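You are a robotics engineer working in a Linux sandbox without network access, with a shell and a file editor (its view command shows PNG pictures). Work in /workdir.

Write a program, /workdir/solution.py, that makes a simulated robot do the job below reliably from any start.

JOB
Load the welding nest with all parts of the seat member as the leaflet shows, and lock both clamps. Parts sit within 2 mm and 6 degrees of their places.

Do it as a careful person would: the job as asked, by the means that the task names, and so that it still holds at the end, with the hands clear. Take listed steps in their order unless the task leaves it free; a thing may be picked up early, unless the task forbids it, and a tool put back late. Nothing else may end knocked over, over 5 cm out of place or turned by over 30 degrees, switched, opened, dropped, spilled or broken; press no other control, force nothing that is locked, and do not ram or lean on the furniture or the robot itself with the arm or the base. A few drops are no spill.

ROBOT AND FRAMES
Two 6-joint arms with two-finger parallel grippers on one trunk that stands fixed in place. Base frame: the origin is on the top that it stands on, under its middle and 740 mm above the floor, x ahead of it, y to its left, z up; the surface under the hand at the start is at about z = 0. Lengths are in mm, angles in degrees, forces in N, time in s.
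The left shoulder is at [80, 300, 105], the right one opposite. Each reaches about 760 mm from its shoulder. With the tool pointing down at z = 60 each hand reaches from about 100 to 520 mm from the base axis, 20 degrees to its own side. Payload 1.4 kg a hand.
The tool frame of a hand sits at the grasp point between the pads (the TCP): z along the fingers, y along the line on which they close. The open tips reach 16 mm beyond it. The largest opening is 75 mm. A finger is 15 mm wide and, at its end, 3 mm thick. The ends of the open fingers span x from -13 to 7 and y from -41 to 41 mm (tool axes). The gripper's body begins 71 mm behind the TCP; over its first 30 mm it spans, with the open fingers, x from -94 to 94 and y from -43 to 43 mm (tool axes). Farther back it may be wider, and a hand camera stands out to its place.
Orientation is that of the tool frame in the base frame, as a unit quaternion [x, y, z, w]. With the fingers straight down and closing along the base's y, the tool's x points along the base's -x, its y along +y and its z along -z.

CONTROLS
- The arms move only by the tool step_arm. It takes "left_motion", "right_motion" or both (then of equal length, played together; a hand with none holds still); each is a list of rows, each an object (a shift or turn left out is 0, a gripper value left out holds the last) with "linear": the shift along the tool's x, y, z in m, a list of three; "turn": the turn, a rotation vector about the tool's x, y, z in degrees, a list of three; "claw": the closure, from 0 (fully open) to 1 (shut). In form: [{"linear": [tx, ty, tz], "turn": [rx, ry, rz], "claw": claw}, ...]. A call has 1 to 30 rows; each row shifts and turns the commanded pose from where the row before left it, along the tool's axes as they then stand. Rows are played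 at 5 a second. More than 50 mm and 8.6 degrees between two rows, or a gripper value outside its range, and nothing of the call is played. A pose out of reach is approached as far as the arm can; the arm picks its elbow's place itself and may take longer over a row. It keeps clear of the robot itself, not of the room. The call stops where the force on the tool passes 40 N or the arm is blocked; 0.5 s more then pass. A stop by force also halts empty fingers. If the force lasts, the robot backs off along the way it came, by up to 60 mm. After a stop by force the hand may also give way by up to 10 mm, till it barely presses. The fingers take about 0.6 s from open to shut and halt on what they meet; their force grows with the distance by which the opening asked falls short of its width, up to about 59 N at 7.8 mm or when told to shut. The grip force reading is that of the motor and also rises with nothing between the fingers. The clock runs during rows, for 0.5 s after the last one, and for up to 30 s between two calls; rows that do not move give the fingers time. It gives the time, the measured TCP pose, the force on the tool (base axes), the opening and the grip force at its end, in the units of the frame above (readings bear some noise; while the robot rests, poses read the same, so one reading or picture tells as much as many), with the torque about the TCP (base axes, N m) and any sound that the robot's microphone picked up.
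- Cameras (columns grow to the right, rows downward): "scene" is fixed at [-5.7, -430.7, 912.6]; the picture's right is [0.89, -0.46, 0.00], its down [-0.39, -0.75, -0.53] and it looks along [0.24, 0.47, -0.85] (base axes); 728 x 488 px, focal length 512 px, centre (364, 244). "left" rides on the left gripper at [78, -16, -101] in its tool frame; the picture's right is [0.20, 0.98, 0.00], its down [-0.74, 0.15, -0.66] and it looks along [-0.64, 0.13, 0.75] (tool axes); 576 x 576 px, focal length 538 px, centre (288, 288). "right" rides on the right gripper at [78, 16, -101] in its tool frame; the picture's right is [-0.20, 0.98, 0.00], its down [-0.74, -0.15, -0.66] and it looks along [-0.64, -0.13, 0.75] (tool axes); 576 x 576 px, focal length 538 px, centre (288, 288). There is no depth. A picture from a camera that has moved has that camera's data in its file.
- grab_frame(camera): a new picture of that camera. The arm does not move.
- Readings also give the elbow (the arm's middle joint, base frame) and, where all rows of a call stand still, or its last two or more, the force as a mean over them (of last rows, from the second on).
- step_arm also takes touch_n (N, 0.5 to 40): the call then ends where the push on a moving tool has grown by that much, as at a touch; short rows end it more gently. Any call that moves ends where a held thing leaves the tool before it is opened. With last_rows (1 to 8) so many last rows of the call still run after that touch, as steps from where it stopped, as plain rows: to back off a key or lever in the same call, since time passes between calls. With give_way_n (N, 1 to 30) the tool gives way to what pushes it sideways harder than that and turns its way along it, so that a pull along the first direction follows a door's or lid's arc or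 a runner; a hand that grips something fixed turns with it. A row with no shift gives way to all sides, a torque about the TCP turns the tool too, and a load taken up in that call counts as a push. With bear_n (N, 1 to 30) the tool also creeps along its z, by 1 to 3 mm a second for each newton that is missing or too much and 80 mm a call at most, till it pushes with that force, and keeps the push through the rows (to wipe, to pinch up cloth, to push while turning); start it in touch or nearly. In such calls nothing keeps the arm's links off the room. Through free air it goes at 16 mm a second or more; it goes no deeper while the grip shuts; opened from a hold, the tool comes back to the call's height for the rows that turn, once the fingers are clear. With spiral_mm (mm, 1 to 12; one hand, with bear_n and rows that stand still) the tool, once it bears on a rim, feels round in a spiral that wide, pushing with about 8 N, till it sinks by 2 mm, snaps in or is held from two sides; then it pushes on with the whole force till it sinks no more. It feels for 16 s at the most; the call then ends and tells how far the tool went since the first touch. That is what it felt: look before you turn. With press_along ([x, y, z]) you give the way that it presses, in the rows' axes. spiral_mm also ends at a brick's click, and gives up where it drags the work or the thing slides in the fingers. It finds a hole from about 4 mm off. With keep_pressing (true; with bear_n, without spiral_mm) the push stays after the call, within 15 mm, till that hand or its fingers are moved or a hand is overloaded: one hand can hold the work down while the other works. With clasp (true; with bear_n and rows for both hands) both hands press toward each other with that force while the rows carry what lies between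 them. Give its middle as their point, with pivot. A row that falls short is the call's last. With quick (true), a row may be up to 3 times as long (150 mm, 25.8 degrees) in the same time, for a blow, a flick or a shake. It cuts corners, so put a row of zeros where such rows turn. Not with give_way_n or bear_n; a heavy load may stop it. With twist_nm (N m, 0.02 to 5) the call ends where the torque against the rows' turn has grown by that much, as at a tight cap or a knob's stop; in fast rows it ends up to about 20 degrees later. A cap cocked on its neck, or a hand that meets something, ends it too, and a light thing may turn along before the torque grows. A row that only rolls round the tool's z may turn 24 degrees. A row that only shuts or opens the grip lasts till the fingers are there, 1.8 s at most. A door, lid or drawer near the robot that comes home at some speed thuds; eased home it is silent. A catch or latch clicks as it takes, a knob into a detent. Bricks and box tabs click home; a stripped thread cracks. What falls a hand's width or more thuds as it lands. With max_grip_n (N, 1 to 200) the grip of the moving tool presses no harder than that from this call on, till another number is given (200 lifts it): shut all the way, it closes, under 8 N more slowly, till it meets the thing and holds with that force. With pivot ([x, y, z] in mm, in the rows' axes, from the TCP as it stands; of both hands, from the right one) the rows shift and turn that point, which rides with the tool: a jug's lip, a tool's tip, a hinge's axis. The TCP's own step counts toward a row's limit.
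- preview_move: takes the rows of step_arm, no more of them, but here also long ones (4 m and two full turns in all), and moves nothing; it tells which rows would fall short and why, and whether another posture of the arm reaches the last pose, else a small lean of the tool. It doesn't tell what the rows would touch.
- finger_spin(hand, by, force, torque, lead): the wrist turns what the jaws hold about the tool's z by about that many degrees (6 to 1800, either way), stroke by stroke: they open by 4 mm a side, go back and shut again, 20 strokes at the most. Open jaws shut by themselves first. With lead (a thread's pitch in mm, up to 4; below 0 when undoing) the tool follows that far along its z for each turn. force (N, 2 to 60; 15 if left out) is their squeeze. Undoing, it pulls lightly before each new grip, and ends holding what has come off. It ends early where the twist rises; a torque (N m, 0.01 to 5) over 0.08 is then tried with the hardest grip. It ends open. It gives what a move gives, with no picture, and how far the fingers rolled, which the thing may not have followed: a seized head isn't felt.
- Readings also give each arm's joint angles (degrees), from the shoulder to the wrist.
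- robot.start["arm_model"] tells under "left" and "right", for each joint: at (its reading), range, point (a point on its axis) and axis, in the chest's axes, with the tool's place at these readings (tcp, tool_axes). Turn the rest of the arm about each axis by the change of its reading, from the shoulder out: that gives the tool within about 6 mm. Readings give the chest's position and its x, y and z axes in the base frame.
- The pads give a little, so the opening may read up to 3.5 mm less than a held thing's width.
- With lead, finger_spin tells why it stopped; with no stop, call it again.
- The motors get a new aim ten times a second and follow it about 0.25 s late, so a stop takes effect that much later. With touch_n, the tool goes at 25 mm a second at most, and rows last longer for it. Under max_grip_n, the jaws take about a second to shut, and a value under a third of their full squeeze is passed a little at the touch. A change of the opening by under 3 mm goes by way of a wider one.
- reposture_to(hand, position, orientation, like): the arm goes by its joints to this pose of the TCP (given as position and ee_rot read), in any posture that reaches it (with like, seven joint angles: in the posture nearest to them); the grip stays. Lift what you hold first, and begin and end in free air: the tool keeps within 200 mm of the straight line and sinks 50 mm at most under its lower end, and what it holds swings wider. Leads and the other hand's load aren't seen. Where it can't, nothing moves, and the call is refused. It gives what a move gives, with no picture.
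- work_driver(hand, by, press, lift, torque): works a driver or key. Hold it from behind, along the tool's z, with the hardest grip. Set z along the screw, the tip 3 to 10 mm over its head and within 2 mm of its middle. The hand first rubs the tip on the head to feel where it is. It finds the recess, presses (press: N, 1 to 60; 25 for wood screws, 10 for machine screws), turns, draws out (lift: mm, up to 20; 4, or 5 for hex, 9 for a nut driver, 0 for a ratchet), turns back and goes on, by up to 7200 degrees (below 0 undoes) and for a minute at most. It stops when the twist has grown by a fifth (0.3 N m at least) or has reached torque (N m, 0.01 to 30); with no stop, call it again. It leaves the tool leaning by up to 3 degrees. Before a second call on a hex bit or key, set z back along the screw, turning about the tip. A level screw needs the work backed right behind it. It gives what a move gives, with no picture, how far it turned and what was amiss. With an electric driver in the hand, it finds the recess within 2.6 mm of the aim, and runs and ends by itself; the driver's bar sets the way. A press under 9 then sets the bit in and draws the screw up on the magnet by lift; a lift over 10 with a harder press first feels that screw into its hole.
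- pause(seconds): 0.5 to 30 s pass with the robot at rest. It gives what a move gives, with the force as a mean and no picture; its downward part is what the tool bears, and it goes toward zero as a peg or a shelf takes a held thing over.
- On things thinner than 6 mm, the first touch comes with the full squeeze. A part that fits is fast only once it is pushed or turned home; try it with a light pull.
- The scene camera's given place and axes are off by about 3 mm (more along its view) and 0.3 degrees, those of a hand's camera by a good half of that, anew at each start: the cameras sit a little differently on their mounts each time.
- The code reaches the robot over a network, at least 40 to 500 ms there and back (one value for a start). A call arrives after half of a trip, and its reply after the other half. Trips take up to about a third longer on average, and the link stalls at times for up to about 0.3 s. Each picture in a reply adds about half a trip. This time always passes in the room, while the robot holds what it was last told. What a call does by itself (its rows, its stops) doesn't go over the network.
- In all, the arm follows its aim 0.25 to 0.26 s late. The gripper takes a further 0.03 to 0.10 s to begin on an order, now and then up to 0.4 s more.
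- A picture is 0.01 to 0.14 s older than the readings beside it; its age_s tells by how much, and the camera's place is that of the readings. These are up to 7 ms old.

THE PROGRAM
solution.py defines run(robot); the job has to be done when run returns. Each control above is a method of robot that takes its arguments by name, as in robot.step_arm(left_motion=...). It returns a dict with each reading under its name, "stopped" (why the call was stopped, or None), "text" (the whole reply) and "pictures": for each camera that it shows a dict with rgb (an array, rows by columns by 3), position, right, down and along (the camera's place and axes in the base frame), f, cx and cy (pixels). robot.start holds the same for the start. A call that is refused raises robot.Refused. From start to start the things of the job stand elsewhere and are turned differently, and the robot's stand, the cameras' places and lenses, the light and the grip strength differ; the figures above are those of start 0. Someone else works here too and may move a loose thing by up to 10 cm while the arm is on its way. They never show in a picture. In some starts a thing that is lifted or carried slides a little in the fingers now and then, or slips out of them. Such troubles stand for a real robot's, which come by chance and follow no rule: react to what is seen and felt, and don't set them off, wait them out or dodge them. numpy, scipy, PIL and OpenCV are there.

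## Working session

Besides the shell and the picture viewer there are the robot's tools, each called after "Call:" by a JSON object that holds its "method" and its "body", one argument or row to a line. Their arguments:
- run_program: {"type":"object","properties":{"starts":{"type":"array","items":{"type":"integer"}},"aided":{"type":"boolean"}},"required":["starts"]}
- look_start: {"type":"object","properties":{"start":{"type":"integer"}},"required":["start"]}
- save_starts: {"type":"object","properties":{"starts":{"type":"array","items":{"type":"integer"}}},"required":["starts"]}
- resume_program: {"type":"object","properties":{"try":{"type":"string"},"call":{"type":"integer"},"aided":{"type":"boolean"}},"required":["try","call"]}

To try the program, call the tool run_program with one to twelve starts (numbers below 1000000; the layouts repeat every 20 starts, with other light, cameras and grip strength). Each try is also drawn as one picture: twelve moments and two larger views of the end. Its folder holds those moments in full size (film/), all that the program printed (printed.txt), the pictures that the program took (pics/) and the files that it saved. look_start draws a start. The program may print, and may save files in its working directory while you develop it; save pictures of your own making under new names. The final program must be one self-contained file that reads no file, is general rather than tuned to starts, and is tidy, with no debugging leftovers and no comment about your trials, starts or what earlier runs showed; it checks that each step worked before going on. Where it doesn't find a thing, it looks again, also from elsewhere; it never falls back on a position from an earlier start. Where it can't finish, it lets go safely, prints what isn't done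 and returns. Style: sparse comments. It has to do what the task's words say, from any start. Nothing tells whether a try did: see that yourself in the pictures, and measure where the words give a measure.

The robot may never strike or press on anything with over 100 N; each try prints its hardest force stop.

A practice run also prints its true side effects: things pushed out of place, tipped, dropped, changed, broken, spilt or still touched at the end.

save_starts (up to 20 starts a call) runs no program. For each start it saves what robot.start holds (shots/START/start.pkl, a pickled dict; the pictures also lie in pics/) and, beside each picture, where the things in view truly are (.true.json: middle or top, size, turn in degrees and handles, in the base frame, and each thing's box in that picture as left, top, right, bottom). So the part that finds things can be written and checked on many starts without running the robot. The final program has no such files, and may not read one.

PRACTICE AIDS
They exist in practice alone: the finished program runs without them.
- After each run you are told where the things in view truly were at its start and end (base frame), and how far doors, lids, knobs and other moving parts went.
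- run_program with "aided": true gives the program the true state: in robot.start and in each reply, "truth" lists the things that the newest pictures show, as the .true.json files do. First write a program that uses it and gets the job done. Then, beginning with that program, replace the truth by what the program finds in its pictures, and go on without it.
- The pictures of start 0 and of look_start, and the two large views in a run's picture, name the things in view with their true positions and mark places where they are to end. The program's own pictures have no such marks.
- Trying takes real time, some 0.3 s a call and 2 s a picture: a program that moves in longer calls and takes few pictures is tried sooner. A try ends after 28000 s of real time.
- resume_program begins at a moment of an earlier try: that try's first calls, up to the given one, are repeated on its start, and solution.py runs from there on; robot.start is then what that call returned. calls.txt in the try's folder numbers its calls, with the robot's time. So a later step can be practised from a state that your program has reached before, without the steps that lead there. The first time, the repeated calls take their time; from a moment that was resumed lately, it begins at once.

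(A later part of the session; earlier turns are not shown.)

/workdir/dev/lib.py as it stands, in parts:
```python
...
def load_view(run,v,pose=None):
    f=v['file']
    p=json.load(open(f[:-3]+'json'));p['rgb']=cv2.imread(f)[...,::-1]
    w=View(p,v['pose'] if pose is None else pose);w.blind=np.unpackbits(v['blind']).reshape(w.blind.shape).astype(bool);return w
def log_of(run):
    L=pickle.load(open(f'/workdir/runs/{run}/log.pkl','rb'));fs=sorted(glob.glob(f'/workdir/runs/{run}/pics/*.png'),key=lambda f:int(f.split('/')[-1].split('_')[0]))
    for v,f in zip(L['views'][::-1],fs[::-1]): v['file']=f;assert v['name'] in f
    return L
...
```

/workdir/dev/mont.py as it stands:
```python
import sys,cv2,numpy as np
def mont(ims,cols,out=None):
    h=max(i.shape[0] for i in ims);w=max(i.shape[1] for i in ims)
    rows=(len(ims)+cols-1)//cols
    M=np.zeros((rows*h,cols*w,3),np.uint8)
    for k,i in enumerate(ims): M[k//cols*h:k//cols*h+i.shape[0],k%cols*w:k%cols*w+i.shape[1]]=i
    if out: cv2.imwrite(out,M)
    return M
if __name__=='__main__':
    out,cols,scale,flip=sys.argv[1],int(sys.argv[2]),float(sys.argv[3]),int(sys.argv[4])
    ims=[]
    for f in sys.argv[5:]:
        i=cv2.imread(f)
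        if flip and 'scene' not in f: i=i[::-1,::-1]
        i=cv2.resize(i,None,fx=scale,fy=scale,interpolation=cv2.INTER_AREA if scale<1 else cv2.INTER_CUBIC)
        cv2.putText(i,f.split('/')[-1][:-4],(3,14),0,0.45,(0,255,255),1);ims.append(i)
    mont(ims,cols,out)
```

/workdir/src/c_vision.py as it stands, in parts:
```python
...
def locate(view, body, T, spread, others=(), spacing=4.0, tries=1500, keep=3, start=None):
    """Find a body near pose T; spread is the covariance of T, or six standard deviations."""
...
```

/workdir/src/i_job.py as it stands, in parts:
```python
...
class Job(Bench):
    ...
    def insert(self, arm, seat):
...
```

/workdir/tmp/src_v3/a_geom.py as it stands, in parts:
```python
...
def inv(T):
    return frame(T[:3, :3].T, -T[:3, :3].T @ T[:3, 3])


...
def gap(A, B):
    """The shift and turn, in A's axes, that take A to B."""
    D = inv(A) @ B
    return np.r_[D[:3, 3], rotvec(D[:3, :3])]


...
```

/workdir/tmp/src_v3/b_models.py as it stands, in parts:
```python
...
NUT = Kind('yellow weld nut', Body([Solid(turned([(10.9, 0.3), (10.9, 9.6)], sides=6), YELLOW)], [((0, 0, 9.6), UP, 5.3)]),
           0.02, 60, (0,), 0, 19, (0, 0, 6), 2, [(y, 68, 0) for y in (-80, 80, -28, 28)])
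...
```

```bash
cd /workdir; cat dev/hooks.py dev/lib.py dev/t2.py dev/crop.py dev/ev.sh dev/plan2.py dev/fake.py
```

```text
# ================================================================ development hooks
import pickle,time,os,traceback
np.set_printoptions(precision=1,suppress=True,linewidth=200)
LOG=dict(moves=[],scenes=[],views=[]);CUR={'n':0,'truth':None,'clock':0,'k':0}
def P(*a):
    with open('log.txt','a') as f: print(f"[{CUR['n']} t{CUR['clock']:.0f} c{time.process_time():.0f}]",*a,file=f)
class Spy:
    def __init__(s,r): s.r=r;s.start=r.start;s.Refused=r.Refused
    def __getattr__(s,n):
        def f(**k):
            if CUR['n']>1100 or len(LOG['views'])>260 or CUR['k']>45: raise SystemError('dev limit')
            CUR['n']+=1;x=getattr(s.r,n)(**k);CUR['clock']=x.get('clock',CUR['clock'])
            if n=='grab_frame': CUR['truth']=x.get('truth')
            extra=[l for l in x['text'].split('\n') if l and (not l.startswith(('left','right','chest','clock','stops so')) or l.startswith(('left hand','right hand')))]
            if n!='grab_frame' and (x['stopped'] or extra): P('  REPLY',extra)
            return x
        return f
def name_of(t): return t.kind.name.split()[-1] if hasattr(t,'kind') else 'nest' if len(t.body.solids)>8 else 'leaflet' if t.body is LEAFLET else 'lever'
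def show(T): return np.r_[T[:3,3],rotvec(rz(-yaw_of(T))@T[:3,:3])[:2],yaw_of(T)]
def overlay(view,items,tag):
    im=(255*(view.rgb/255)**.75).astype(np.uint8)[...,::-1].copy()
    im[view.blind^ndimage.binary_erosion(view.blind)]=(255,100,0)
    for px,col in items:
        for u,v in np.rint(px).astype(int):
            if 0<=u<im.shape[1] and 0<=v<im.shape[0]: im[v,u]=col
    if view.width==view.height: im=im[::-1,::-1].copy()
    cv2.putText(im,tag,(3,14),0,.45,(0,255,255),1)
    os.makedirs('ov',exist_ok=True);cv2.imwrite(f"ov/{view.n:03d}.jpg",im,[cv2.IMWRITE_JPEG_QUALITY,93])
def wrapm(cls,name):
    def deco(f):
        old=getattr(cls,name,None);setattr(cls,name,lambda s,*a,**k:f(old,s,*a,**k))
    return deco
@wrapm(Bench,'look')
def _(old,s,name):
    v=old(s,name);v.n=CUR['n'];v.items=[];v.tag=str(v.n);v.truth=CUR['truth']
    LOG['views'].append(dict(n=v.n,name=name,pose=v.pose,blind=np.packbits(v.blind),truth=v.truth,q=[a.q for a in s.arms],w=[a.width for a in s.arms],tool=[a.pose() for a in s.arms],obs=[]));v.log=LOG['views'][-1]
    return v
@wrapm(Bench,'observe')
def _(old,s,view,thing,least=0.5,**k):
    before=thing.pose();cam=view.camera.pose();loc=thing.local();others=[(o.body,o.pose()) for o in s.things(thing)]
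    f=old(s,view,thing,least,**k);after=view.pose;view.pose=cam
    view.items.append((view.project(apply(f.pose,Outline(view,thing.body,f.pose,others,3).points)),(0,0,255) if f.score<least else (0,255,0) if thing is s.nest else (255,0,255)))
    view.tag+=f' {name_of(thing)} {f.score:.2f}';overlay(view,view.items,view.tag);view.pose=after
    view.log['obs'].append(dict(name=name_of(thing),score=f.score,share=f.share,count=f.count,cam=cam,before=before,fit=f.pose,held=isinstance(thing.parent,Arm)))
    extra=''
    if view.truth and hasattr(thing,'kind'):
        c=apply(thing.pose(),(thing.body.low+thing.body.high)/2);tr=[t for t in view.truth if t['name']==thing.kind.name]
        if tr and 'nest' in CUR:
            t=min(tr,key=lambda t:norm(t['centre']-c));extra=f"vs truth {apply(CUR['nest']@inv(s.nest.pose()),c)-t['centre']} tilt {t['tilt']}"
    if view.width==view.height or f.score<least: P(f'    see {name_of(thing)} {f.score:.2f} n{f.count} d',gap(before,f.pose),extra)
    return f
@wrapm(Arm,'follow')
def _(old,s,path,*a,**k):
    q0,a0=s.q,s.aim
    try: return old(s,path,*a,**k)
    finally:
        LOG['moves'].append(dict(n=CUR['n'],side=s.side,q0=q0,a0=a0,path=path,q=s.q,aim=s.aim,load=s.load,F=s.force,args=a))
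        if path[-1] is not None and CUR.get('verbose'):
            G=s.pose(path[-1]);T=s.pose();P('      at',T[:3,3],'err',T[:3,3]-G[:3,3],rotvec(T[:3,:3]@G[:3,:3].T),'F',s.force,'w',s.width)
@wrapm(Arm,'steer')
def _(old,s,aims,rest):
    q0,a0=s.q,s.aim
    try: return old(s,aims,rest)
    finally:
        if CUR.get('kick'): LOG['moves'].append(dict(n=CUR['n'],side=s.side,q0=q0,a0=a0,path=[aims[-1]+s.sag(q0)],q=s.q,aim=aims[0],load=s.load,F=s.force,args='kick'))
@wrapm(Arm,'settle')
def _(old,s,T,tol,*a,**k):
    n=CUR['n'];v=CUR.get('verbose');CUR['kick']=1;m=old(s,T,tol,*a,**k);CUR['kick']=0;P(f"    settle {m:.1f}/{tol} in {CUR['n']-n}");return m
@wrapm(Arm,'open_to')
def _(old,s,w,*a,**k):
    r=old(s,w,*a,**k)
    if w==0: P('    width',s.width)
    return r
@wrapm(Grasp,'__init__')
def _(old,s,kind,*a): old(s,kind,*a);s.desc=a
@wrapm(Job,'plan')
def _(old,s,part,pose,gives,*a,**k):
    r=old(s,part,pose,gives,*a,**k);e,arm,grasp,turn=r[:4]
    if not a and arm: P('  plan',name_of(part),show(pose),f'{e:.0f}',*([arm.side,grasp.desc,'q',arm.joints(pose@turn@grasp.pose),f'give {gives.get((arm,grasp),99):.0f}'] if arm else []))
    return r
@wrapm(Job,'choose_stop')
def _(old,s,*a):
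    r=old(s,*a);P('  stop',None if r is None else show(r));return r
@wrapm(Job,'see_lever')
def _(old,s,view,clamp):
    r=old(s,view,clamp);T=s.nest.pose()@clamp.at(clamp.angle)
    view.items.append((view.project(apply(T,Outline(view,clamp.body,T,[],3).points)),(0,255,255)));overlay(view,view.items,view.tag)
    P('    clamp',clamp.name,clamp.sure,f'{clamp.angle:.1f}','truth',[t['now'] for t in view.truth or [] if t['name'].startswith(clamp.name[:3]) and 'now' in t]);return r
def traced(name,verbose=0):
    if not hasattr(Job,name): return
    @wrapm(Job,name)
    def _(old,s,*a,**k):
        P(name.upper(),*[getattr(x,'name',None) or getattr(x,'side','') for x in a]);v=CUR.get('verbose');CUR['verbose']=verbose
        try: return old(s,*a,**k)
        except Trouble as e: P('  TROUBLE in',name,':',e);raise
        finally: CUR['verbose']=v
for n in('load','fetch','deliver','pick','set_down','recover','swing'): traced(n)
for n in('insert','lock'): traced(n,1)
@wrapm(Bench,'review')
def _(old,s,view):
    CUR['k']+=1;before=list(s.parts);old(s,view);overlay(view,view.items,view.tag)
    new=[p for p in s.parts if p not in before];gone=[p for p in before if p not in s.parts]
    f=lambda ps:' '.join(f'{name_of(p)}({p.pose()[0,3]:.0f},{p.pose()[1,3]:.0f};{p.score:.2f})' for p in ps)
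    P('  review',view.log['name'],'NEW '+f(new) if new else '','GONE '+f(gone) if gone else '',[sum(p.kind is k for p in s.parts) for k in KINDS],f'doubt {s.doubt.sum()/100:.0f}')
@wrapm(Job,'check_hold')
def _(old,s,arm,*a):
    CUR['k']=0;part=arm.held;before=part.local()
    try:
        r=old(s,arm,*a)
        if not r: P('  NOTE unseen in hand')
        return r
    finally:
        d=gap(before,part.local())
        if norm(d[:3])>5 or norm(d[3:5])>5: P('  SLID',name_of(part),d)
@wrapm(Job,'check_seat')
def _(old,s,part,*views):
    seat=part.seat
    try: return old(s,part,*views)
    finally: P('  SEAT',name_of(part),gap(seat,part.local()))
@wrapm(Arm,'anchor')
def _(old,s):
    T=s.pose();old(s);P('      anchor',s.pose()[:3,3]-T[:3,3])
@wrapm(Arm,'call')
def _(old,s,c,**k):
    try: return old(s,c,**k)
    except Trouble as e:
        if e.__cause__: P('  NOTE refused',e)
        raise
_run=run
@wrapm(Bench,'__init__')
def _(old,s,r): CUR['job']=s;old(s,r)
def run(robot):
    for t in robot.start.get('truth') or []:
        if t['name']=='red nest clamp': CUR['nest']=shift(*np.array(t['pivot'])-[72,54,93])
    try: (EXPERIMENT or _run)(Spy(robot))
    except Exception as e: P(traceback.format_exc());print('EXC',CUR['n'],repr(e))
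    finally:
        j=CUR['job']
        for a in j.arms: P(a.side,'offsets',j.estimate.mean[a.offsets],'flex',10*j.estimate.mean[a.flex],'foot',j.estimate.mean[a.foot],'tip',j.estimate.mean[a.tip])
        LOG['mean']=j.estimate.mean;LOG['nest']=j.nest.pose() if j.nest.base is not None else None
        pickle.dump(LOG,open('log.pkl','wb'))
import os
os.environ['OPENBLAS_NUM_THREADS']='1'
import glob,pickle,sys,json,time
for _f in sorted(glob.glob('/workdir/src/*.py')): exec(compile(open(_f).read(),_f,'exec'))
np.set_printoptions(precision=2,suppress=True,linewidth=190)
from mont import mont
def draw(view,items,scale=1,others=(),gamma=0.7,spacing=3,flip=True):
    im=(255*(view.rgb/255)**gamma).astype(np.uint8)[...,::-1].copy()
    e=view.blind^ndimage.binary_erosion(view.blind); im[e]=(255,100,0)
    im=cv2.resize(im,None,fx=scale,fy=scale,interpolation=cv2.INTER_CUBIC)
    cols=[(0,255,0),(0,0,255),(255,0,255),(0,255,255),(255,255,0)]
    for k,(b,T) in enumerate(items):
        o=Outline(view,b,T,list(others)+[x for x in items if x[1] is not T],spacing)
        for u,v in (view.project(apply(T,o.points))+0.5)*scale:
            if 0<=u<im.shape[1] and 0<=v<im.shape[0]: im[int(v),int(u)]=cols[k%5]
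    return im[::-1,::-1].copy() if flip and view.width==view.height else im
def load_view(run,v,pose=None):
    f=v['file']
    p=json.load(open(f[:-3]+'json'));p['rgb']=cv2.imread(f)[...,::-1]
    w=View(p,v['pose'] if pose is None else pose);w.blind=np.unpackbits(v['blind']).reshape(w.blind.shape).astype(bool);return w
def log_of(run):
    L=pickle.load(open(f'/workdir/runs/{run}/log.pkl','rb'));fs=sorted(glob.glob(f'/workdir/runs/{run}/pics/*.png'),key=lambda f:int(f.split('/')[-1].split('_')[0]))
    for v,f in zip(L['views'][::-1],fs[::-1]): v['file']=f;assert v['name'] in f
    return L
KIND={k.name.split()[-1]:k for k in KINDS}
def true_pose(t,kind):
    R=rz(t['yaw']);return frame(R,(np.array(t['centre'])-R@(kind.body.low+kind.body.high)/2)*(1,1,0))
from plan2 import *
ims=[]
pal=np.array([(60,120,60),(220,220,220),(200,80,0),(0,0,0),(0,0,0),(0,220,220),(0,0,200),(0,0,0),(200,0,200),(30,30,30)],np.uint8)
for a in sys.argv[1:]:
    run,n=a.split(':');run=run.replace('_','_start');n=int(n);L=log_of(run);lay=int(run.split('start')[1])%20
    s=job(lay);s.parts=[];s.nest.put(L['nest'],np.zeros(6))
    v=[v for v in L['views'] if v['n']==n][0];view=load_view(run,v)
    c=Chart(view,s.bodies());M=c.materials.copy();F=c.parts();print(a,[(k.name.split()[-1],f.pose[:2,3].round(),round(f.score,2)) for k,f in F])
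    px=np.dstack(np.meshgrid(range(view.width),range(view.height))).reshape(-1,2);g=np.rint((view.on_plane(px,0)[:,:2]-CORNER)/CELL).astype(int)
    m=pal[M[g[:,0].clip(0,M.shape[0]-1),g[:,1].clip(0,M.shape[1]-1)]].reshape(view.height,view.width,3)
    if view.width==view.height: m=m[::-1,::-1]
    ims+=[cv2.resize(x,(400,400*view.height//view.width),interpolation=cv2.INTER_AREA) for x in (draw(view,[(k.body,f.pose) for k,f in F],spacing=1),m)]
mont(ims,4,'tmp/m.png')
"""crop.py cols size run:call[-call] ... ; centre crops of overlays"""
import sys,glob,cv2
from mont import mont
cols,size=int(sys.argv[1]),int(sys.argv[2]);ims=[]
for a in sys.argv[3:]:
    run,c=a.split(':');r,s=run.split('_');lo,hi=(c.split('-')*2)[:2] if '-' in c else (c,c)
    for f in sorted(glob.glob(f'/workdir/runs/{int(r):03d}_start{s}/ov/*.jpg'),key=lambda f:int(f.split('/')[-1][:-4])):
        n=int(f.split('/')[-1][:-4])
        if int(lo)<=n<=int(hi):
            im=cv2.imread(f);top=im[:18,:].copy()
            if size>0 and im.shape[0]==576: im=im[330-size//2:330+size//2,288-size//2:288+size//2].copy();im[:18]=top[:,:im.shape[1]]
            else: k=abs(size)/im.shape[1];im=cv2.resize(im,None,fx=k,fy=k,interpolation=cv2.INTER_AREA);im[:18]=top[:,:im.shape[1]]
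            ims.append(im)
mont(ims,cols,'/workdir/tmp/m.png')
#!/bin/bash
# events of a run
for d in /workdir/runs/$1_start*; do echo "== $(basename $d) $(tail -1 $d/log.txt | cut -d']' -f1) pics $(ls $d/pics/*.png | wc -l) stops $(grep -c SET_DOWN $d/log.txt)"; grep "SLID\|REPLY\|TROUBLE in \(fetch\|deliver\|swing\)\|Error\|NOTE" $d/log.txt | grep -v "heard: click'\]$" | cut -c1-${2:-200} | awk '{k=$0;sub(/^[^]]*\]/,"",k);if(k!=p)print;p=k}' | head -${3:-10}; done
cat /workdir/runs/$1_start*/log.txt | grep " settle " | awk '{split($(NF-2),a,"/"); n[a[2]]++; c[a[2]]+=$NF; if(a[1]>a[2])f[a[2]]++; if(a[1]>2.5 && a[1]>a[2])g[a[2]]++} END{for(k in n) printf "tol %s n %d calls %.1f fail %d bad %d; ", k,n[k],c[k]/n[k],f[k],g[k]; print ""}'
from data import *
_g=Grasp.__init__
def gi(s,k,*a): _g(s,k,*a);s.desc=a
Grasp.__init__=gi
def job(n):
    s=Job(Still(n));s.nest.put(nest_of(n),np.zeros(6))
    for t in TRUTH[n]:
        if t['name']=='leaflet': s.leaflet.put(frame(rz(t['yaw']),(*t['centre'][:2],0)),np.zeros(6))
    for k,T in parts_of(n):
        s.parts.append(Part(s.estimate,k));s.parts[-1].put(T,np.zeros(6))
    return s
if __name__=='__main__':
  for n in eval(sys.argv[1]):
    s=job(n)
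    for kind in KINDS:
        for p in [p for p in s.parts if p.kind is kind]:
            t=time.time();e,a,g,turn=s.plan(p,p.pose(),{},0)
            if e>8:
                d=''
                if a:
                    T=p.pose()@turn@g.pose;room=s.room(a,p);w=s.table_effort(room,T,g)[1]
                    H=make_hand(g.width,a.sign).joined(kind.hull,inv(T)@p.pose())
                    d=f"{a.side} {g.desc} w{w} q {a.joints(T).round()} open {[round(room.clearance(a.joints_near(back(T,x)),make_hand(w,a.sign))[0]) for x in (0,20,40,60)]} shut {[round(room.clearance(a.joints_near(back(T,x)),H)[0]) for x in (0,20,40,60,80)]}"
                print(n,kind.name.split()[-1],(p.pose()-s.nest.pose())[:2,3].round(),f'e{e:.0f} {time.time()-t:.0f}s',d)
        s.parts=[p for p in s.parts if p.kind is not kind]
"""kinematic dry run without pictures"""
import sys,pickle
src=open('/workdir/solution.py').read();exec(src)
class Fake:
    class Refused(Exception): pass
    def __init__(s,n):
        s.start=pickle.load(open(f'/workdir/shots/{n}/start.pkl','rb'))
        s.start['truth']=sum([l['truth'] for l in pickle.load(open(f'/workdir/runs/006_start{n}/log.pkl','rb')) if l['tag']=='scene'],[])
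        import json;s.start['truth']+=json.load(open(f'/workdir/shots/{n}/pics/000_scene.true.json'))['things']
        s.r=dict(s.start);s.A={h:Arm(s,h,Estimate()) for h in('left','right')};s.T={h:chain(a.q)[0] for h,a in s.A.items()}
    def step_arm(s,**k):
        for h,a in s.A.items():
            for row in k.get(h+'_motion',[]):
                d=np.r_[1000*np.array(row.get('linear',[0,0,0])),row.get('turn',[0,0,0])];assert norm(d[:3])<50 and norm(d[3:])<8.6
                s.T[h]=nudge(s.T[h],d);assert a.leeway(unchain(s.T[h]))>-.5
                if 'claw' in row: s.r[h+'_width']=75*(1-row['claw']) or CUR['w']
            q=unchain(s.T[h]);g=a.sign;s.r[h+'_joint angles']=[-g*q[0],q[1],0,q[2]+90,q[3],90+g*q[4],-g*q[5]];s.r[h+'_position']=list(s.T[h][:3,3]+a.base)
        return {**s.r,'stopped':None,'text':''}
    def grab_frame(s,camera): return {**s.start,'stopped':None,'text':''}
Bench.observe=lambda s,v,t,*a,**k:Fit(t.pose(),1,1,100)
Job.see_nest=lambda *a:True
@wrapm(Job,'pick')
def _(old,s,arm,part,*a): CUR['w']=a[1].width;return old(s,arm,part,*a)
os.chdir('/workdir/tmp');run(Fake(int(sys.argv[1])))
```

```bash
cd /workdir; awk -F'[][ ]' '$2>=500 && $2<=530' runs/025_start15/log.txt | cut -c1-190 | head -40; python3 dev/crop.py 4 -400 025_15:500-532
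```

```text
[501 t869 c115]     see nut 0.83 n89 d [ 0.8  0.7 -5.4 -2.5  0.8 -1. ] vs truth [-1.  -1.2 -0.7] tilt 0
[501 t869 c115]   review right   [1, 2, 1, 1, 2, 4] doubt 461
[501 t869 c115] PICK right    
[502 t873 c115]     settle 1.3/2.5 in 0
[503 t873 c115]     see nut 0.84 n90 d [-1.7  1.5 -5.5  2.7  4.2 -0.3] vs truth [-0.2 -1.3 -0.7] tilt 0
[504 t875 c115]     settle 0.9/1.5 in 0
[505 t875 c115]     see nut 0.81 n90 d [ 0.1 -0.  -3.8  0.   0.1 -0.2] vs truth [-0.3 -1.2 -0.8] tilt 0
[515 t888 c115]     settle 1.5/0.8 in 10
[516 t889 c115]     width 0.0
[517 t891 c115]   TROUBLE in pick : the fingers missed the yellow weld nut
[517 t891 c115]   TROUBLE in fetch : the fingers missed the yellow weld nut
[517 t891 c115] RECOVER
[518 t893 c115] FETCH yellow weld nut 
[519 t893 c116]   review scene   [1, 2, 1, 1, 2, 4] doubt 461
[519 t893 c123]   plan nut [ 119.8 -365.8   -0.1    0.     0.1   53.2] 108 right (15, 7, -24, 0, 0) q [-20.9  -1.5  51.5  63.9  -7.9 -29.7] give 99
[521 t906 c124]       anchor [0.1 0.5 0.1]
[523 t908 c124]     see nut 0.01 n82 d [ 0.3  2.6 -0.1  0.  -0.  -0.1] vs truth [-194.3 -188.2  -69.8] tilt 0
[523 t908 c124]   review right  GONE nut(120,-366;0.00) [1, 2, 1, 1, 2, 3] doubt 675
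[523 t908 c124]   TROUBLE in fetch : the yellow weld nut is not where it was
[523 t908 c124] RECOVER
[523 t908 c124] FETCH yellow weld nut 
[524 t908 c125]   review scene   [1, 2, 1, 1, 2, 3] doubt 639
[526 t916 c125]       anchor [-0.2 -3.   1.4]
[529 t927 c126]       anchor [0.5 0.  0.4]
```

View /workdir/tmp/m.png

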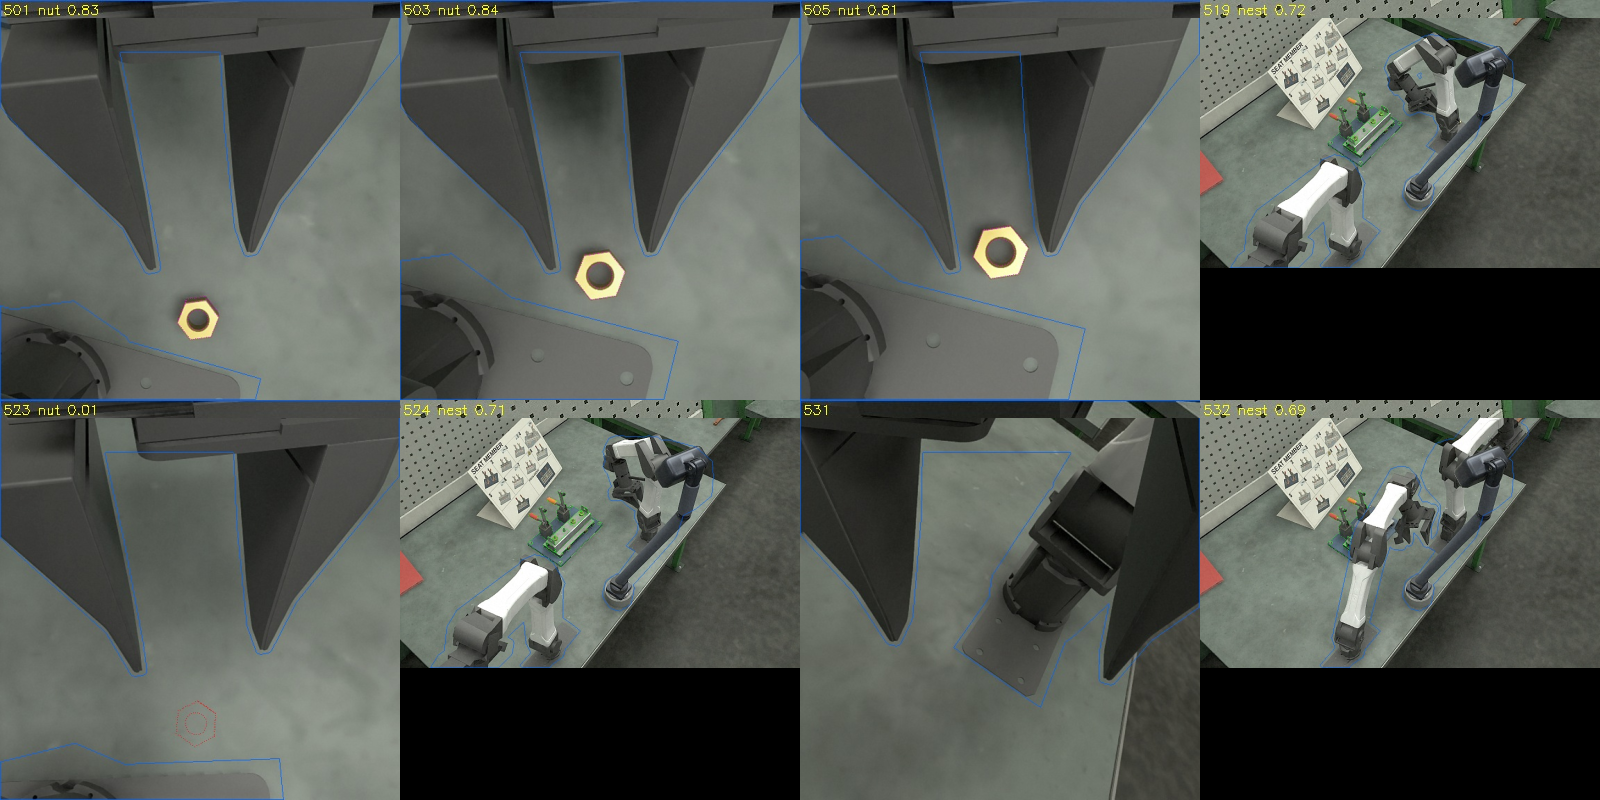

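```bash
cd /workdir; awk -F'[][ ]' '$2>=494 && $2<=501' runs/025_start15/log.txt | cut -c1-190 | head -12; tail -2 runs/025_start15/log.txt | cut -c1-220
cat > dev/t4.py <<'E'
from lib import *
run='025_start15';L=log_of(run)
for v in L['views']:
    if v['n'] in (501,503,505):
        o=v['obs'][0];view=load_view(run,v,o['cam'])
        for sp in (3,8,20):
            f=locate(view,NUT.body,o['fit'],[sp,sp,sp,3,3,3]);print(v['n'],sp,gap(o['fit'],f.pose),round(f.score,2),'in tool',(inv(v['tool'][1])@f.pose)[:3,3],'q',v['q'][1])
for m in L['moves']:
    if 499<=m['n']<=516: print(m['n'],m['q'],m['aim']-m['q'],m['F'])
E
python3 dev/t4.py; cat runs/025_start*/log.txt runs/02[01]_start*/log.txt | awk '/PICK/{p=1;k=0} /width/{if(p)print s;p=0;s=""} p&&/see (nut|tube|bracket)/{sub(/.*see /,"");sub(/vs truth.*/,"");gsub(/[][]/," ");s=s" | "$1" "$5" "$6" "$7}' | awk '{a=$NF; if(a<0)a=-a; if(a>1.5)print}' | head -30
```

```text
[496 t854 c107]     see nest 0.63 n953 d [-0.8 -0.2  1.2 -0.   0.3  0. ] 
[496 t854 c107]     see nut 0.85 n99 d [ 0.   0.7 -3.2 -2.2  0.6 -0. ] vs truth [-0.  -0.  -1.7] tilt 0
[496 t854 c107]   SEAT nut [-0.  -0.1 -0.7 -0.7  0.2 -0. ]
[496 t854 c107] LOAD yellow weld nut 
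[496 t854 c109] FETCH yellow weld nut 
[497 t854 c109]   review scene   [1, 2, 1, 1, 2, 4] doubt 461
[497 t854 c114]   plan nut [ 119.3 -367.4   -0.     0.     0.    54.4] 87 right (30, 7, -38, 0, 0) q [ -5.3   9.7  49.4  66.8 -14.7 -28.4] give 99
[499 t868 c114]       anchor [0.  0.1 0. ]
[501 t869 c115]     see nut 0.83 n89 d [ 0.8  0.7 -5.4 -2.5  0.8 -1. ] vs truth [-1.  -1.2 -0.7] tilt 0
[501 t869 c115]   review right   [1, 2, 1, 1, 2, 4] doubt 461
[501 t869 c115] PICK right    
[671 t1282 c165] left offsets [ 0.4 -0.1 -0.1 -1.  -1.2  0.6] flex [ 0.   0.4 -0.2  3.3  2.7  0. ] foot [-4.1  4.1 -2.6] tip [-0.1 -0.2 -0.6 -0.5  0.5  0.2]
[671 t1282 c165] right offsets [-0.6 -0.5  0.8  1.3  2.   0. ] flex [0.  0.7 1.2 3.8 1.8 0. ] foot [ 6.2  0.4 -2.6] tip [-0.3  0.2 -1.6  0.4  0.  -0.1]
501 3 [-0.29 -0.04 -1.41 -2.   -0.09  0.13] 0.85 in tool [-8.65 -1.42 93.22] q [ -1.94   9.39  35.31  81.82 -12.55 -25.56]
501 8 [ 0.79  1.59 -0.23  9.26 -5.12 -1.64] 0.78 in tool [-8.25  0.71 92.47] q [ -1.94   9.39  35.31  81.82 -12.55 -25.56]
501 20 [-1.98  2.52 -3.31 10.7   8.27  0.12] 0.87 in tool [-7.83 -0.34 96.57] q [ -1.94   9.39  35.31  81.82 -12.55 -25.56]
503 3 [-0.71 -0.13  0.57 -0.37  4.9  -0.08] 0.85 in tool [-6.68 -2.17 47.33] q [ -4.4    9.53  45.59  71.19 -13.83 -26.8 ]
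503 8 [-0.73 -0.1   0.52 -0.1   5.06  0.08] 0.85 in tool [-6.68 -2.16 47.4 ] q [ -4.4    9.53  45.59  71.19 -13.83 -26.8 ]
503 20 [-0.15  0.08  0.11  0.79  1.28 -0.02] 0.84 in tool [-7.28 -1.78 47.55] q [ -4.4    9.53  45.59  71.19 -13.83 -26.8 ]
505 3 [-0.11  0.16 -0.28  0.95  0.6  -0.05] 0.82 in tool [-7.46 -1.96 28.29] q [ -5.46  10.75  49.14  66.86 -14.48 -27.23]
505 8 [-0.08  0.12 -0.19  0.72  0.43 -0.07] 0.81 in tool [-7.44 -1.96 28.19] q [ -5.46  10.75  49.14  66.86 -14.48 -27.23]
505 20 [-0.08  0.13 -0.21  0.77  0.47 -0.03] 0.82 in tool [-7.44 -1.96 28.21] q [ -5.46  10.75  49.14  66.86 -14.48 -27.23]
502 [ -4.21   9.72  45.43  71.19 -13.8  -26.6 ] [-0.44  0.68  0.63 -1.28 -0.99 -0.62] [-0.4  1.6  3. ]
504 [ -5.31  10.99  48.92  66.94 -14.42 -27.1 ] [-0.4   0.94  0.64 -1.4  -1.12 -0.73] [0.2 1.4 1.3]
506 [ -5.4   11.2   48.81  67.02 -14.41 -27.  ] [-1.11  2.24  0.18 -3.1  -0.07 -0.23] [-1.8  3.4  3.7]
507 [ -5.29  11.19  48.78  67.09 -14.39 -27.  ] [-0.11  0.    2.16 -3.71 -1.62 -0.  ] [1.7 1.3 3. ]
508 [ -5.19  11.09  48.9   66.94 -14.4  -27.  ] [-0.1   0.11  2.44 -3.91 -1.99 -0.  ] [0.2 1.6 3.6]
509 [ -5.21  10.91  49.01  66.78 -14.41 -27.01] [ 0.02  0.18  2.61 -4.21 -2.33  0.01] [0.6 1.2 4.7]
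510 [ -5.19  10.4   49.51  66.11 -14.49 -27.  ] [-0.02  0.51  2.42 -3.79 -2.6  -0.01] [-1.2  1.1  3.6]
511 [ -5.08  10.5   49.45  66.16 -14.48 -26.9 ] [-0.11  2.32 -0.1  -3.52 -2.83 -0.1 ] [-2.5  0.9  4.3]
512 [ -5.19  10.7   49.23  66.52 -14.57 -26.99] [ 0.11  2.56  0.08 -3.83 -2.88  0.09] [-1.2  2.2  4. ]
513 [ -5.29  11.27  48.74  67.1  -14.52 -27.  ] [-1.26  2.59  0.34 -4.14 -0.05  0.01] [0.2 2.7 4.8]
514 [ -5.29  11.08  48.88  66.94 -14.61 -27.  ] [ 0.    0.2   2.96 -4.33 -2.71 -0.01] [2.7 4.  5. ]
515 [ -5.19  10.79  49.19  66.53 -14.59 -27.  ] [-0.1   0.29  2.95 -4.11 -2.75 -0.  ] [-1.5  1.8  3.6]
 | tube 0.1 -0.2 -6.5 | tube -0.4 -1.6 -6.2
 | tube 0.9 0.1 -1.5 | tube 1.1 0.3 -1.6
 | tube 0.2 -1.4 -5. | tube -0.3 -1.6 -4.8
 | nut 0.6 1. 1. | nut 0. 2.1 1.8
 | tube 1.6 -0.1 -2.4 | tube 0.4 1.4 -1.6
 | nut -3.4 -1.5 2. | nut -3.1 -0.1 1.7
 | tube -0.9 -1. -4.7 | tube -0.4 -0.2 -2.2
 | nut -1.2 1.5 1.4 | nut -1.6 0.8 2.5
 | nut -0.2 -1.1 -1.6 | nut -0.8 0.7 -1.9
 | nut -0.8 -1.6 -3. | nut -0.6 -0.1 -2.4
 | nut -0.7 1.1 -3.2 | nut -0.1 2. -3.1
 | nut -1.7 1.5 -5.5 | nut 0.1 -0. -3.8
 | tube -0.7 -0.3 -0.6 | tube 2.5 0.3 -1.8
 | nut -1.2 -1.2 -7.7 | nut 0.3 -1.6 -7.1
 | tube -0.1 -1.9 -0.5 | tube 0.4 -2. -1.6
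 | nut -3. -1.1 1.6 | nut -3.9 -1. 2.8
 | nut 2. 0.2 -1.9 | nut 0.7 0.4 -2.1
 | tube 2.4 -0.3 -0.8 | tube 0. 0. 0. | tube 6.9 9.7 -17.8 | tube 0. 0. 0.1 | bracket -0.1 1. -2.8 | tube -1.2 0. 3.5 | nut 1.7 -0.7 -0.9 | nut -0.8 -0.1 0.5 | tube -2.2 -0.4 2.8 | tube -1. -1.2 2.9
 | nut -1.7 2.8 2.2 | nut -3.9 2.7 2.
 | tube -0.3 -1. -4.8
 | bracket -0.4 -1.5 1.4 | bracket -0.5 -0.5 1.7
 | tube 0.7 -0. -1.4 | tube 1.2 0.1 -2.4
 | tube 0.1 -1.5 -5.8 | tube 0.4 -2. -5.7
 | nut 0.2 -0.6 1.1 | nut 0.5 0.2 2.1
 | tube -0.4 -0.6 -3.3
 | nut -1.5 5.2 9.8 | nut -0.2 1.3 8.1
 | tube -0.5 0.9 -2.6 | tube -0.6 1.3 -2.3
 | tube 0. 0. 0.1 | bracket 1.5 21.9 -1.8
```

```bash
cd /workdir; ls -d runs/01[5-9]* runs/02* | wc -l; for f in runs/01[5-9]*/log.txt runs/02*/log.txt; do grep -H -B3 "REPLY.*\(slip\|left the\|lost\|leaves\)" $f | cut -c6-170 | sed 's/log.txt//' ; done | head -60; python3 - <<'E'
import sys;sys.path.insert(0,'dev')
from lib import *
for run,name,n0 in (('025_start11','crush tube',165),('025_start19','short stiffener',180)):
    L=log_of(run);k=0
    for v in L['views']:
        if v['n']>n0:
            t=[(t['centre'],t['tilt'],t['yaw']) for t in v['truth'] or [] if t['name']==name]
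            if t and k<12: print(run,v['n'],v['name'],t);k+=1
E
```

```text
33
016_start0/-[206 t420 c64]     see pressing 0.80 n129 d [-0.2  0.3  0.4  0.2  0.1 -0.1] vs truth [-0.6  1.9 -0.4] tilt 0
016_start0/-[206 t420 c64]     settle 1.1/1.2 in 0
016_start0/-[207 t422 c64]     width 50.2
016_start0/:[208 t424 c64]   REPLY ['stopped in row 10 (left hand): the held thing left the tool; the commanded pose is now the measured one']
019_start6/-[240 t558 c78]     see pressing 0.71 n148 d [-0.9  0.2 -0.8  0.1  0.2 -0.1] vs truth [-1.4  0.3  0.4] tilt 0
019_start6/-[244 t564 c78]     settle 0.8/1.1 in 4
019_start6/-[245 t565 c78]     width 50.8
019_start6/:[246 t568 c78]   REPLY ['stopped in row 12 (left hand): the held thing left the tool; the commanded pose is now the measured one']

019_start6/-[542 t1109 c147]     see nut 0.72 n124 d [-0.  -3.7 -0.1  0.8 -2.   1.6] vs truth [ 1.8 -2.2  0.4] tilt 0
019_start6/-[556 t1130 c147]     settle 2.4/0.7 in 14
019_start6/-[557 t1131 c147]     width 17.8
019_start6/:[558 t1134 c147]   REPLY ['stopped in row 9 (left hand): the held thing left the tool; the commanded pose is now the measured one']
021_start5/-[67 t158 c23]     settle 1.7/2.0 in 0
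021_start5/-[68 t158 c23]     see nest 0.64 n269 d [-0.3  0.4 -0.4  0.1  0.2  0.1] 
021_start5/-[68 t158 c23]     see channel 0.85 n131 d [-0.1 -0.2  0.1 -0.3  0.   0. ] vs truth [-0.4  1.  -0.8] tilt 0
021_start5/:[69 t162 c23]   REPLY ['stopped in row 3 (left hand): the held thing left the tool; the commanded pose is now the measured one']
025_start11/-[164 t378 c65]     see tube 0.77 n77 d [ 1.4 -0.4 -5.6 -0.2  0.3  0. ] vs truth [ 0.1 -0.5 -2.2] tilt 4
025_start11/-[164 t378 c65] DELIVER right   
025_start11/-[164 t378 c65] INSERT right 
025_start11/:[165 t383 c67]   REPLY ['stopped in row 10 (right hand): the held thing left the tool; the commanded pose is now the measured one']
025_start12/-[34 t69 c16]     see channel 0.82 n150 d [ 0.1 -0.5  0.  -0.3 -0.  -0. ] vs truth [-1.9  2.7 -0.1] tilt 0
025_start12/-[36 t72 c16]     settle 0.9/1.2 in 2
025_start12/-[37 t73 c16]     width 43.6
025_start12/:[38 t76 c17]   REPLY ['stopped in row 9 (left hand): the held thing left the tool; the commanded pose is now the measured one']

025_start12/-[89 t160 c32]     see tube 0.71 n139 d [ 1.1  0.3 -1.6 -0.1 -0.2  0.2] vs truth [ 0.4  0.8 -0.3] tilt 0
025_start12/-[90 t162 c32]     settle 1.1/1.2 in 1
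025_start12/-[91 t163 c32]     width 16.8
025_start12/:[92 t165 c32]   REPLY ['stopped in row 8 (left hand): the held thing left the tool; the commanded pose is now the measured one']
025_start19/-[179 t316 c48]     see stiffener 0.60 n189 d [ 0.1 -0.   0.4  0.  -0.2 -0.2] vs truth [ 1.7 -0.9 -0.3] tilt 0
025_start19/-[179 t316 c48] DELIVER right   
025_start19/-[179 t316 c48] INSERT right 
025_start19/:[180 t320 c49]   REPLY ['stopped in row 9 (right hand): the held thing left the tool; the commanded pose is now the measured one']
025_start9/-[231 t389 c64]     see bracket 0.72 n246 d [-0.  -0.5  0.3 -0.2 -0.4 -0. ] vs truth [ 1.3 -0.  -0.4] tilt 0
025_start9/-[234 t393 c64]     settle 0.9/1.2 in 3
025_start9/-[235 t394 c64]     width 35.3
025_start9/:[236 t397 c64]   REPLY ['stopped in row 10 (left hand): the held thing left the tool; the commanded pose is now the measured one']
025_start11 174 left [([584.0, -162.0, 18.0], 37, -146.0), ([265.0, -130.0, 48.0], 0, -62.0)]
025_start11 180 right [([584.0, -162.0, 18.0], 37, -146.0), ([265.0, -130.0, 48.0], 0, -62.0)]
025_start11 183 right [([584.0, -162.0, 18.0], 37, -146.0), ([265.0, -130.0, 48.0], 0, -62.0)]
025_start11 189 left [([584.0, -162.0, 18.0], 37, -146.0), ([265.0, -130.0, 48.0], 0, -62.0)]
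025_start11 190 scene [([584.0, -162.0, 18.0], 37, -146.0), ([265.0, -130.0, 48.0], 0, -62.0)]
025_start11 196 right [([584.0, -162.0, 18.0], 37, -146.0), ([265.0, -130.0, 48.0], 0, -62.0)]
025_start11 197 scene [([584.0, -162.0, 18.0], 37, -146.0), ([265.0, -130.0, 48.0], 0, -62.0)]
025_start11 202 left [([584.0, -162.0, 18.0], 37, -146.0), ([265.0, -130.0, 48.0], 0, -62.0)]
025_start11 203 scene [([584.0, -162.0, 18.0], 37, -146.0), ([265.0, -130.0, 48.0], 0, -62.0)]
025_start11 209 right [([584.0, -162.0, 18.0], 37, -146.0), ([265.0, -130.0, 48.0], 0, -62.0)]
025_start11 212 right [([584.0, -162.0, 18.0], 37, -146.0), ([265.0, -130.0, 48.0], 0, -62.0)]
025_start11 217 left [([584.0, -162.0, 18.0], 37, -146.0), ([265.0, -130.0, 48.0], 0, -62.0)]
025_start19 190 left [([155.0, -88.0, 16.0], 180, 61.0)]
025_start19 198 right [([155.0, -88.0, 16.0], 180, 61.0)]
025_start19 205 left [([155.0, -88.0, 16.0], 180, 61.0)]
025_start19 211 right [([155.0, -88.0, 16.0], 180, 61.0)]
025_start19 212 scene [([155.0, -88.0, 16.0], 180, 61.0)]
025_start19 217 left [([155.0, -88.0, 16.0], 180, 61.0)]
025_start19 218 scene [([155.0, -88.0, 16.0], 180, 61.0)]
025_start19 223 right [([155.0, -88.0, 16.0], 180, 61.0)]
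025_start19 228 left [([155.0, -88.0, 16.0], 180, 61.0)]
025_start19 231 left [([155.0, -88.0, 16.0], 180, 61.0)]
025_start19 232 scene [([155.0, -88.0, 16.0], 180, 61.0)]
025_start19 235 left [([155.0, -88.0, 16.0], 180, 61.0)]
```

```bash
cd /workdir; awk -F'[][ ]' '$2>=140 && $2<=198' runs/025_start11/log.txt | grep "plan\|TROUBLE in fe\|NEW\|GONE\|width" | cut -c1-170 | head -14; awk -F'[][ ]' '$2>=160 && $2<=181' runs/025_start19/log.txt | grep "plan\|width" | cut -c1-170; python3 dev/crop.py 4 -400 025_11:164 025_11:174 025_11:183 025_11:196 025_19:179 025_19:190 025_19:198 025_19:212
```

```text
[144 t333 c56]   review scene NEW tube(577,-269;0.62)  [1, 3, 1, 1, 2, 4] doubt 650
[144 t333 c58]   plan tube [ 438.8 -104.6   -0.    -0.    -0.     4.7] 15 right (0, 0, -24, 0, 0) q [ 12.9  45.2 -20.4  71.9  23.9  67.2] give 7
[144 t333 c59]   plan tube [ 577.  -268.9    0.     0.    -0.    -7. ] 5 right (0, 0, 24, 0, 0) q [  1.8  43.6 -25.3  47.2   9.9 -18.9] give 4
[148 t349 c59]   review right  GONE tube(577,-269;0.00) [1, 2, 1, 1, 2, 4] doubt 855
[148 t349 c59]   TROUBLE in fetch : the crush tube is not where it was
[149 t349 c63]   plan tube [ 438.6 -104.5   -0.    -0.    -0.     4.7] 15 right (0, 0, -24, 0, 0) q [ 12.7  45.1 -20.2  71.5  23.6  67.3] give 7
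[162 t375 c65]     width 16.8
[190 t452 c74]   review scene NEW tube(459,-263;0.63)  [1, 2, 1, 1, 2, 4] doubt 982
[190 t452 c74]   plan tube [ 458.5 -263.     0.    -0.     0.    -3.4] 2 right (0, 0, 8, 0, 0) q [ 3.9 30.1 -4.1 53.2  0.7  8.2] give 1
[196 t470 c75]   review right  GONE tube(458,-263;0.00) [1, 1, 1, 1, 2, 4] doubt 1165
[196 t470 c75]   TROUBLE in fetch : the crush tube is not where it was
[162 t281 c46]   plan stiffener [ 199.6   19.9    0.    -0.     0.  -121.4] 1 right (0, 0, 32, 0, 0) q [63.5  2.4 36.6 22.8  0.3  5.3] give 0
[177 t314 c48]     width 33.0
```

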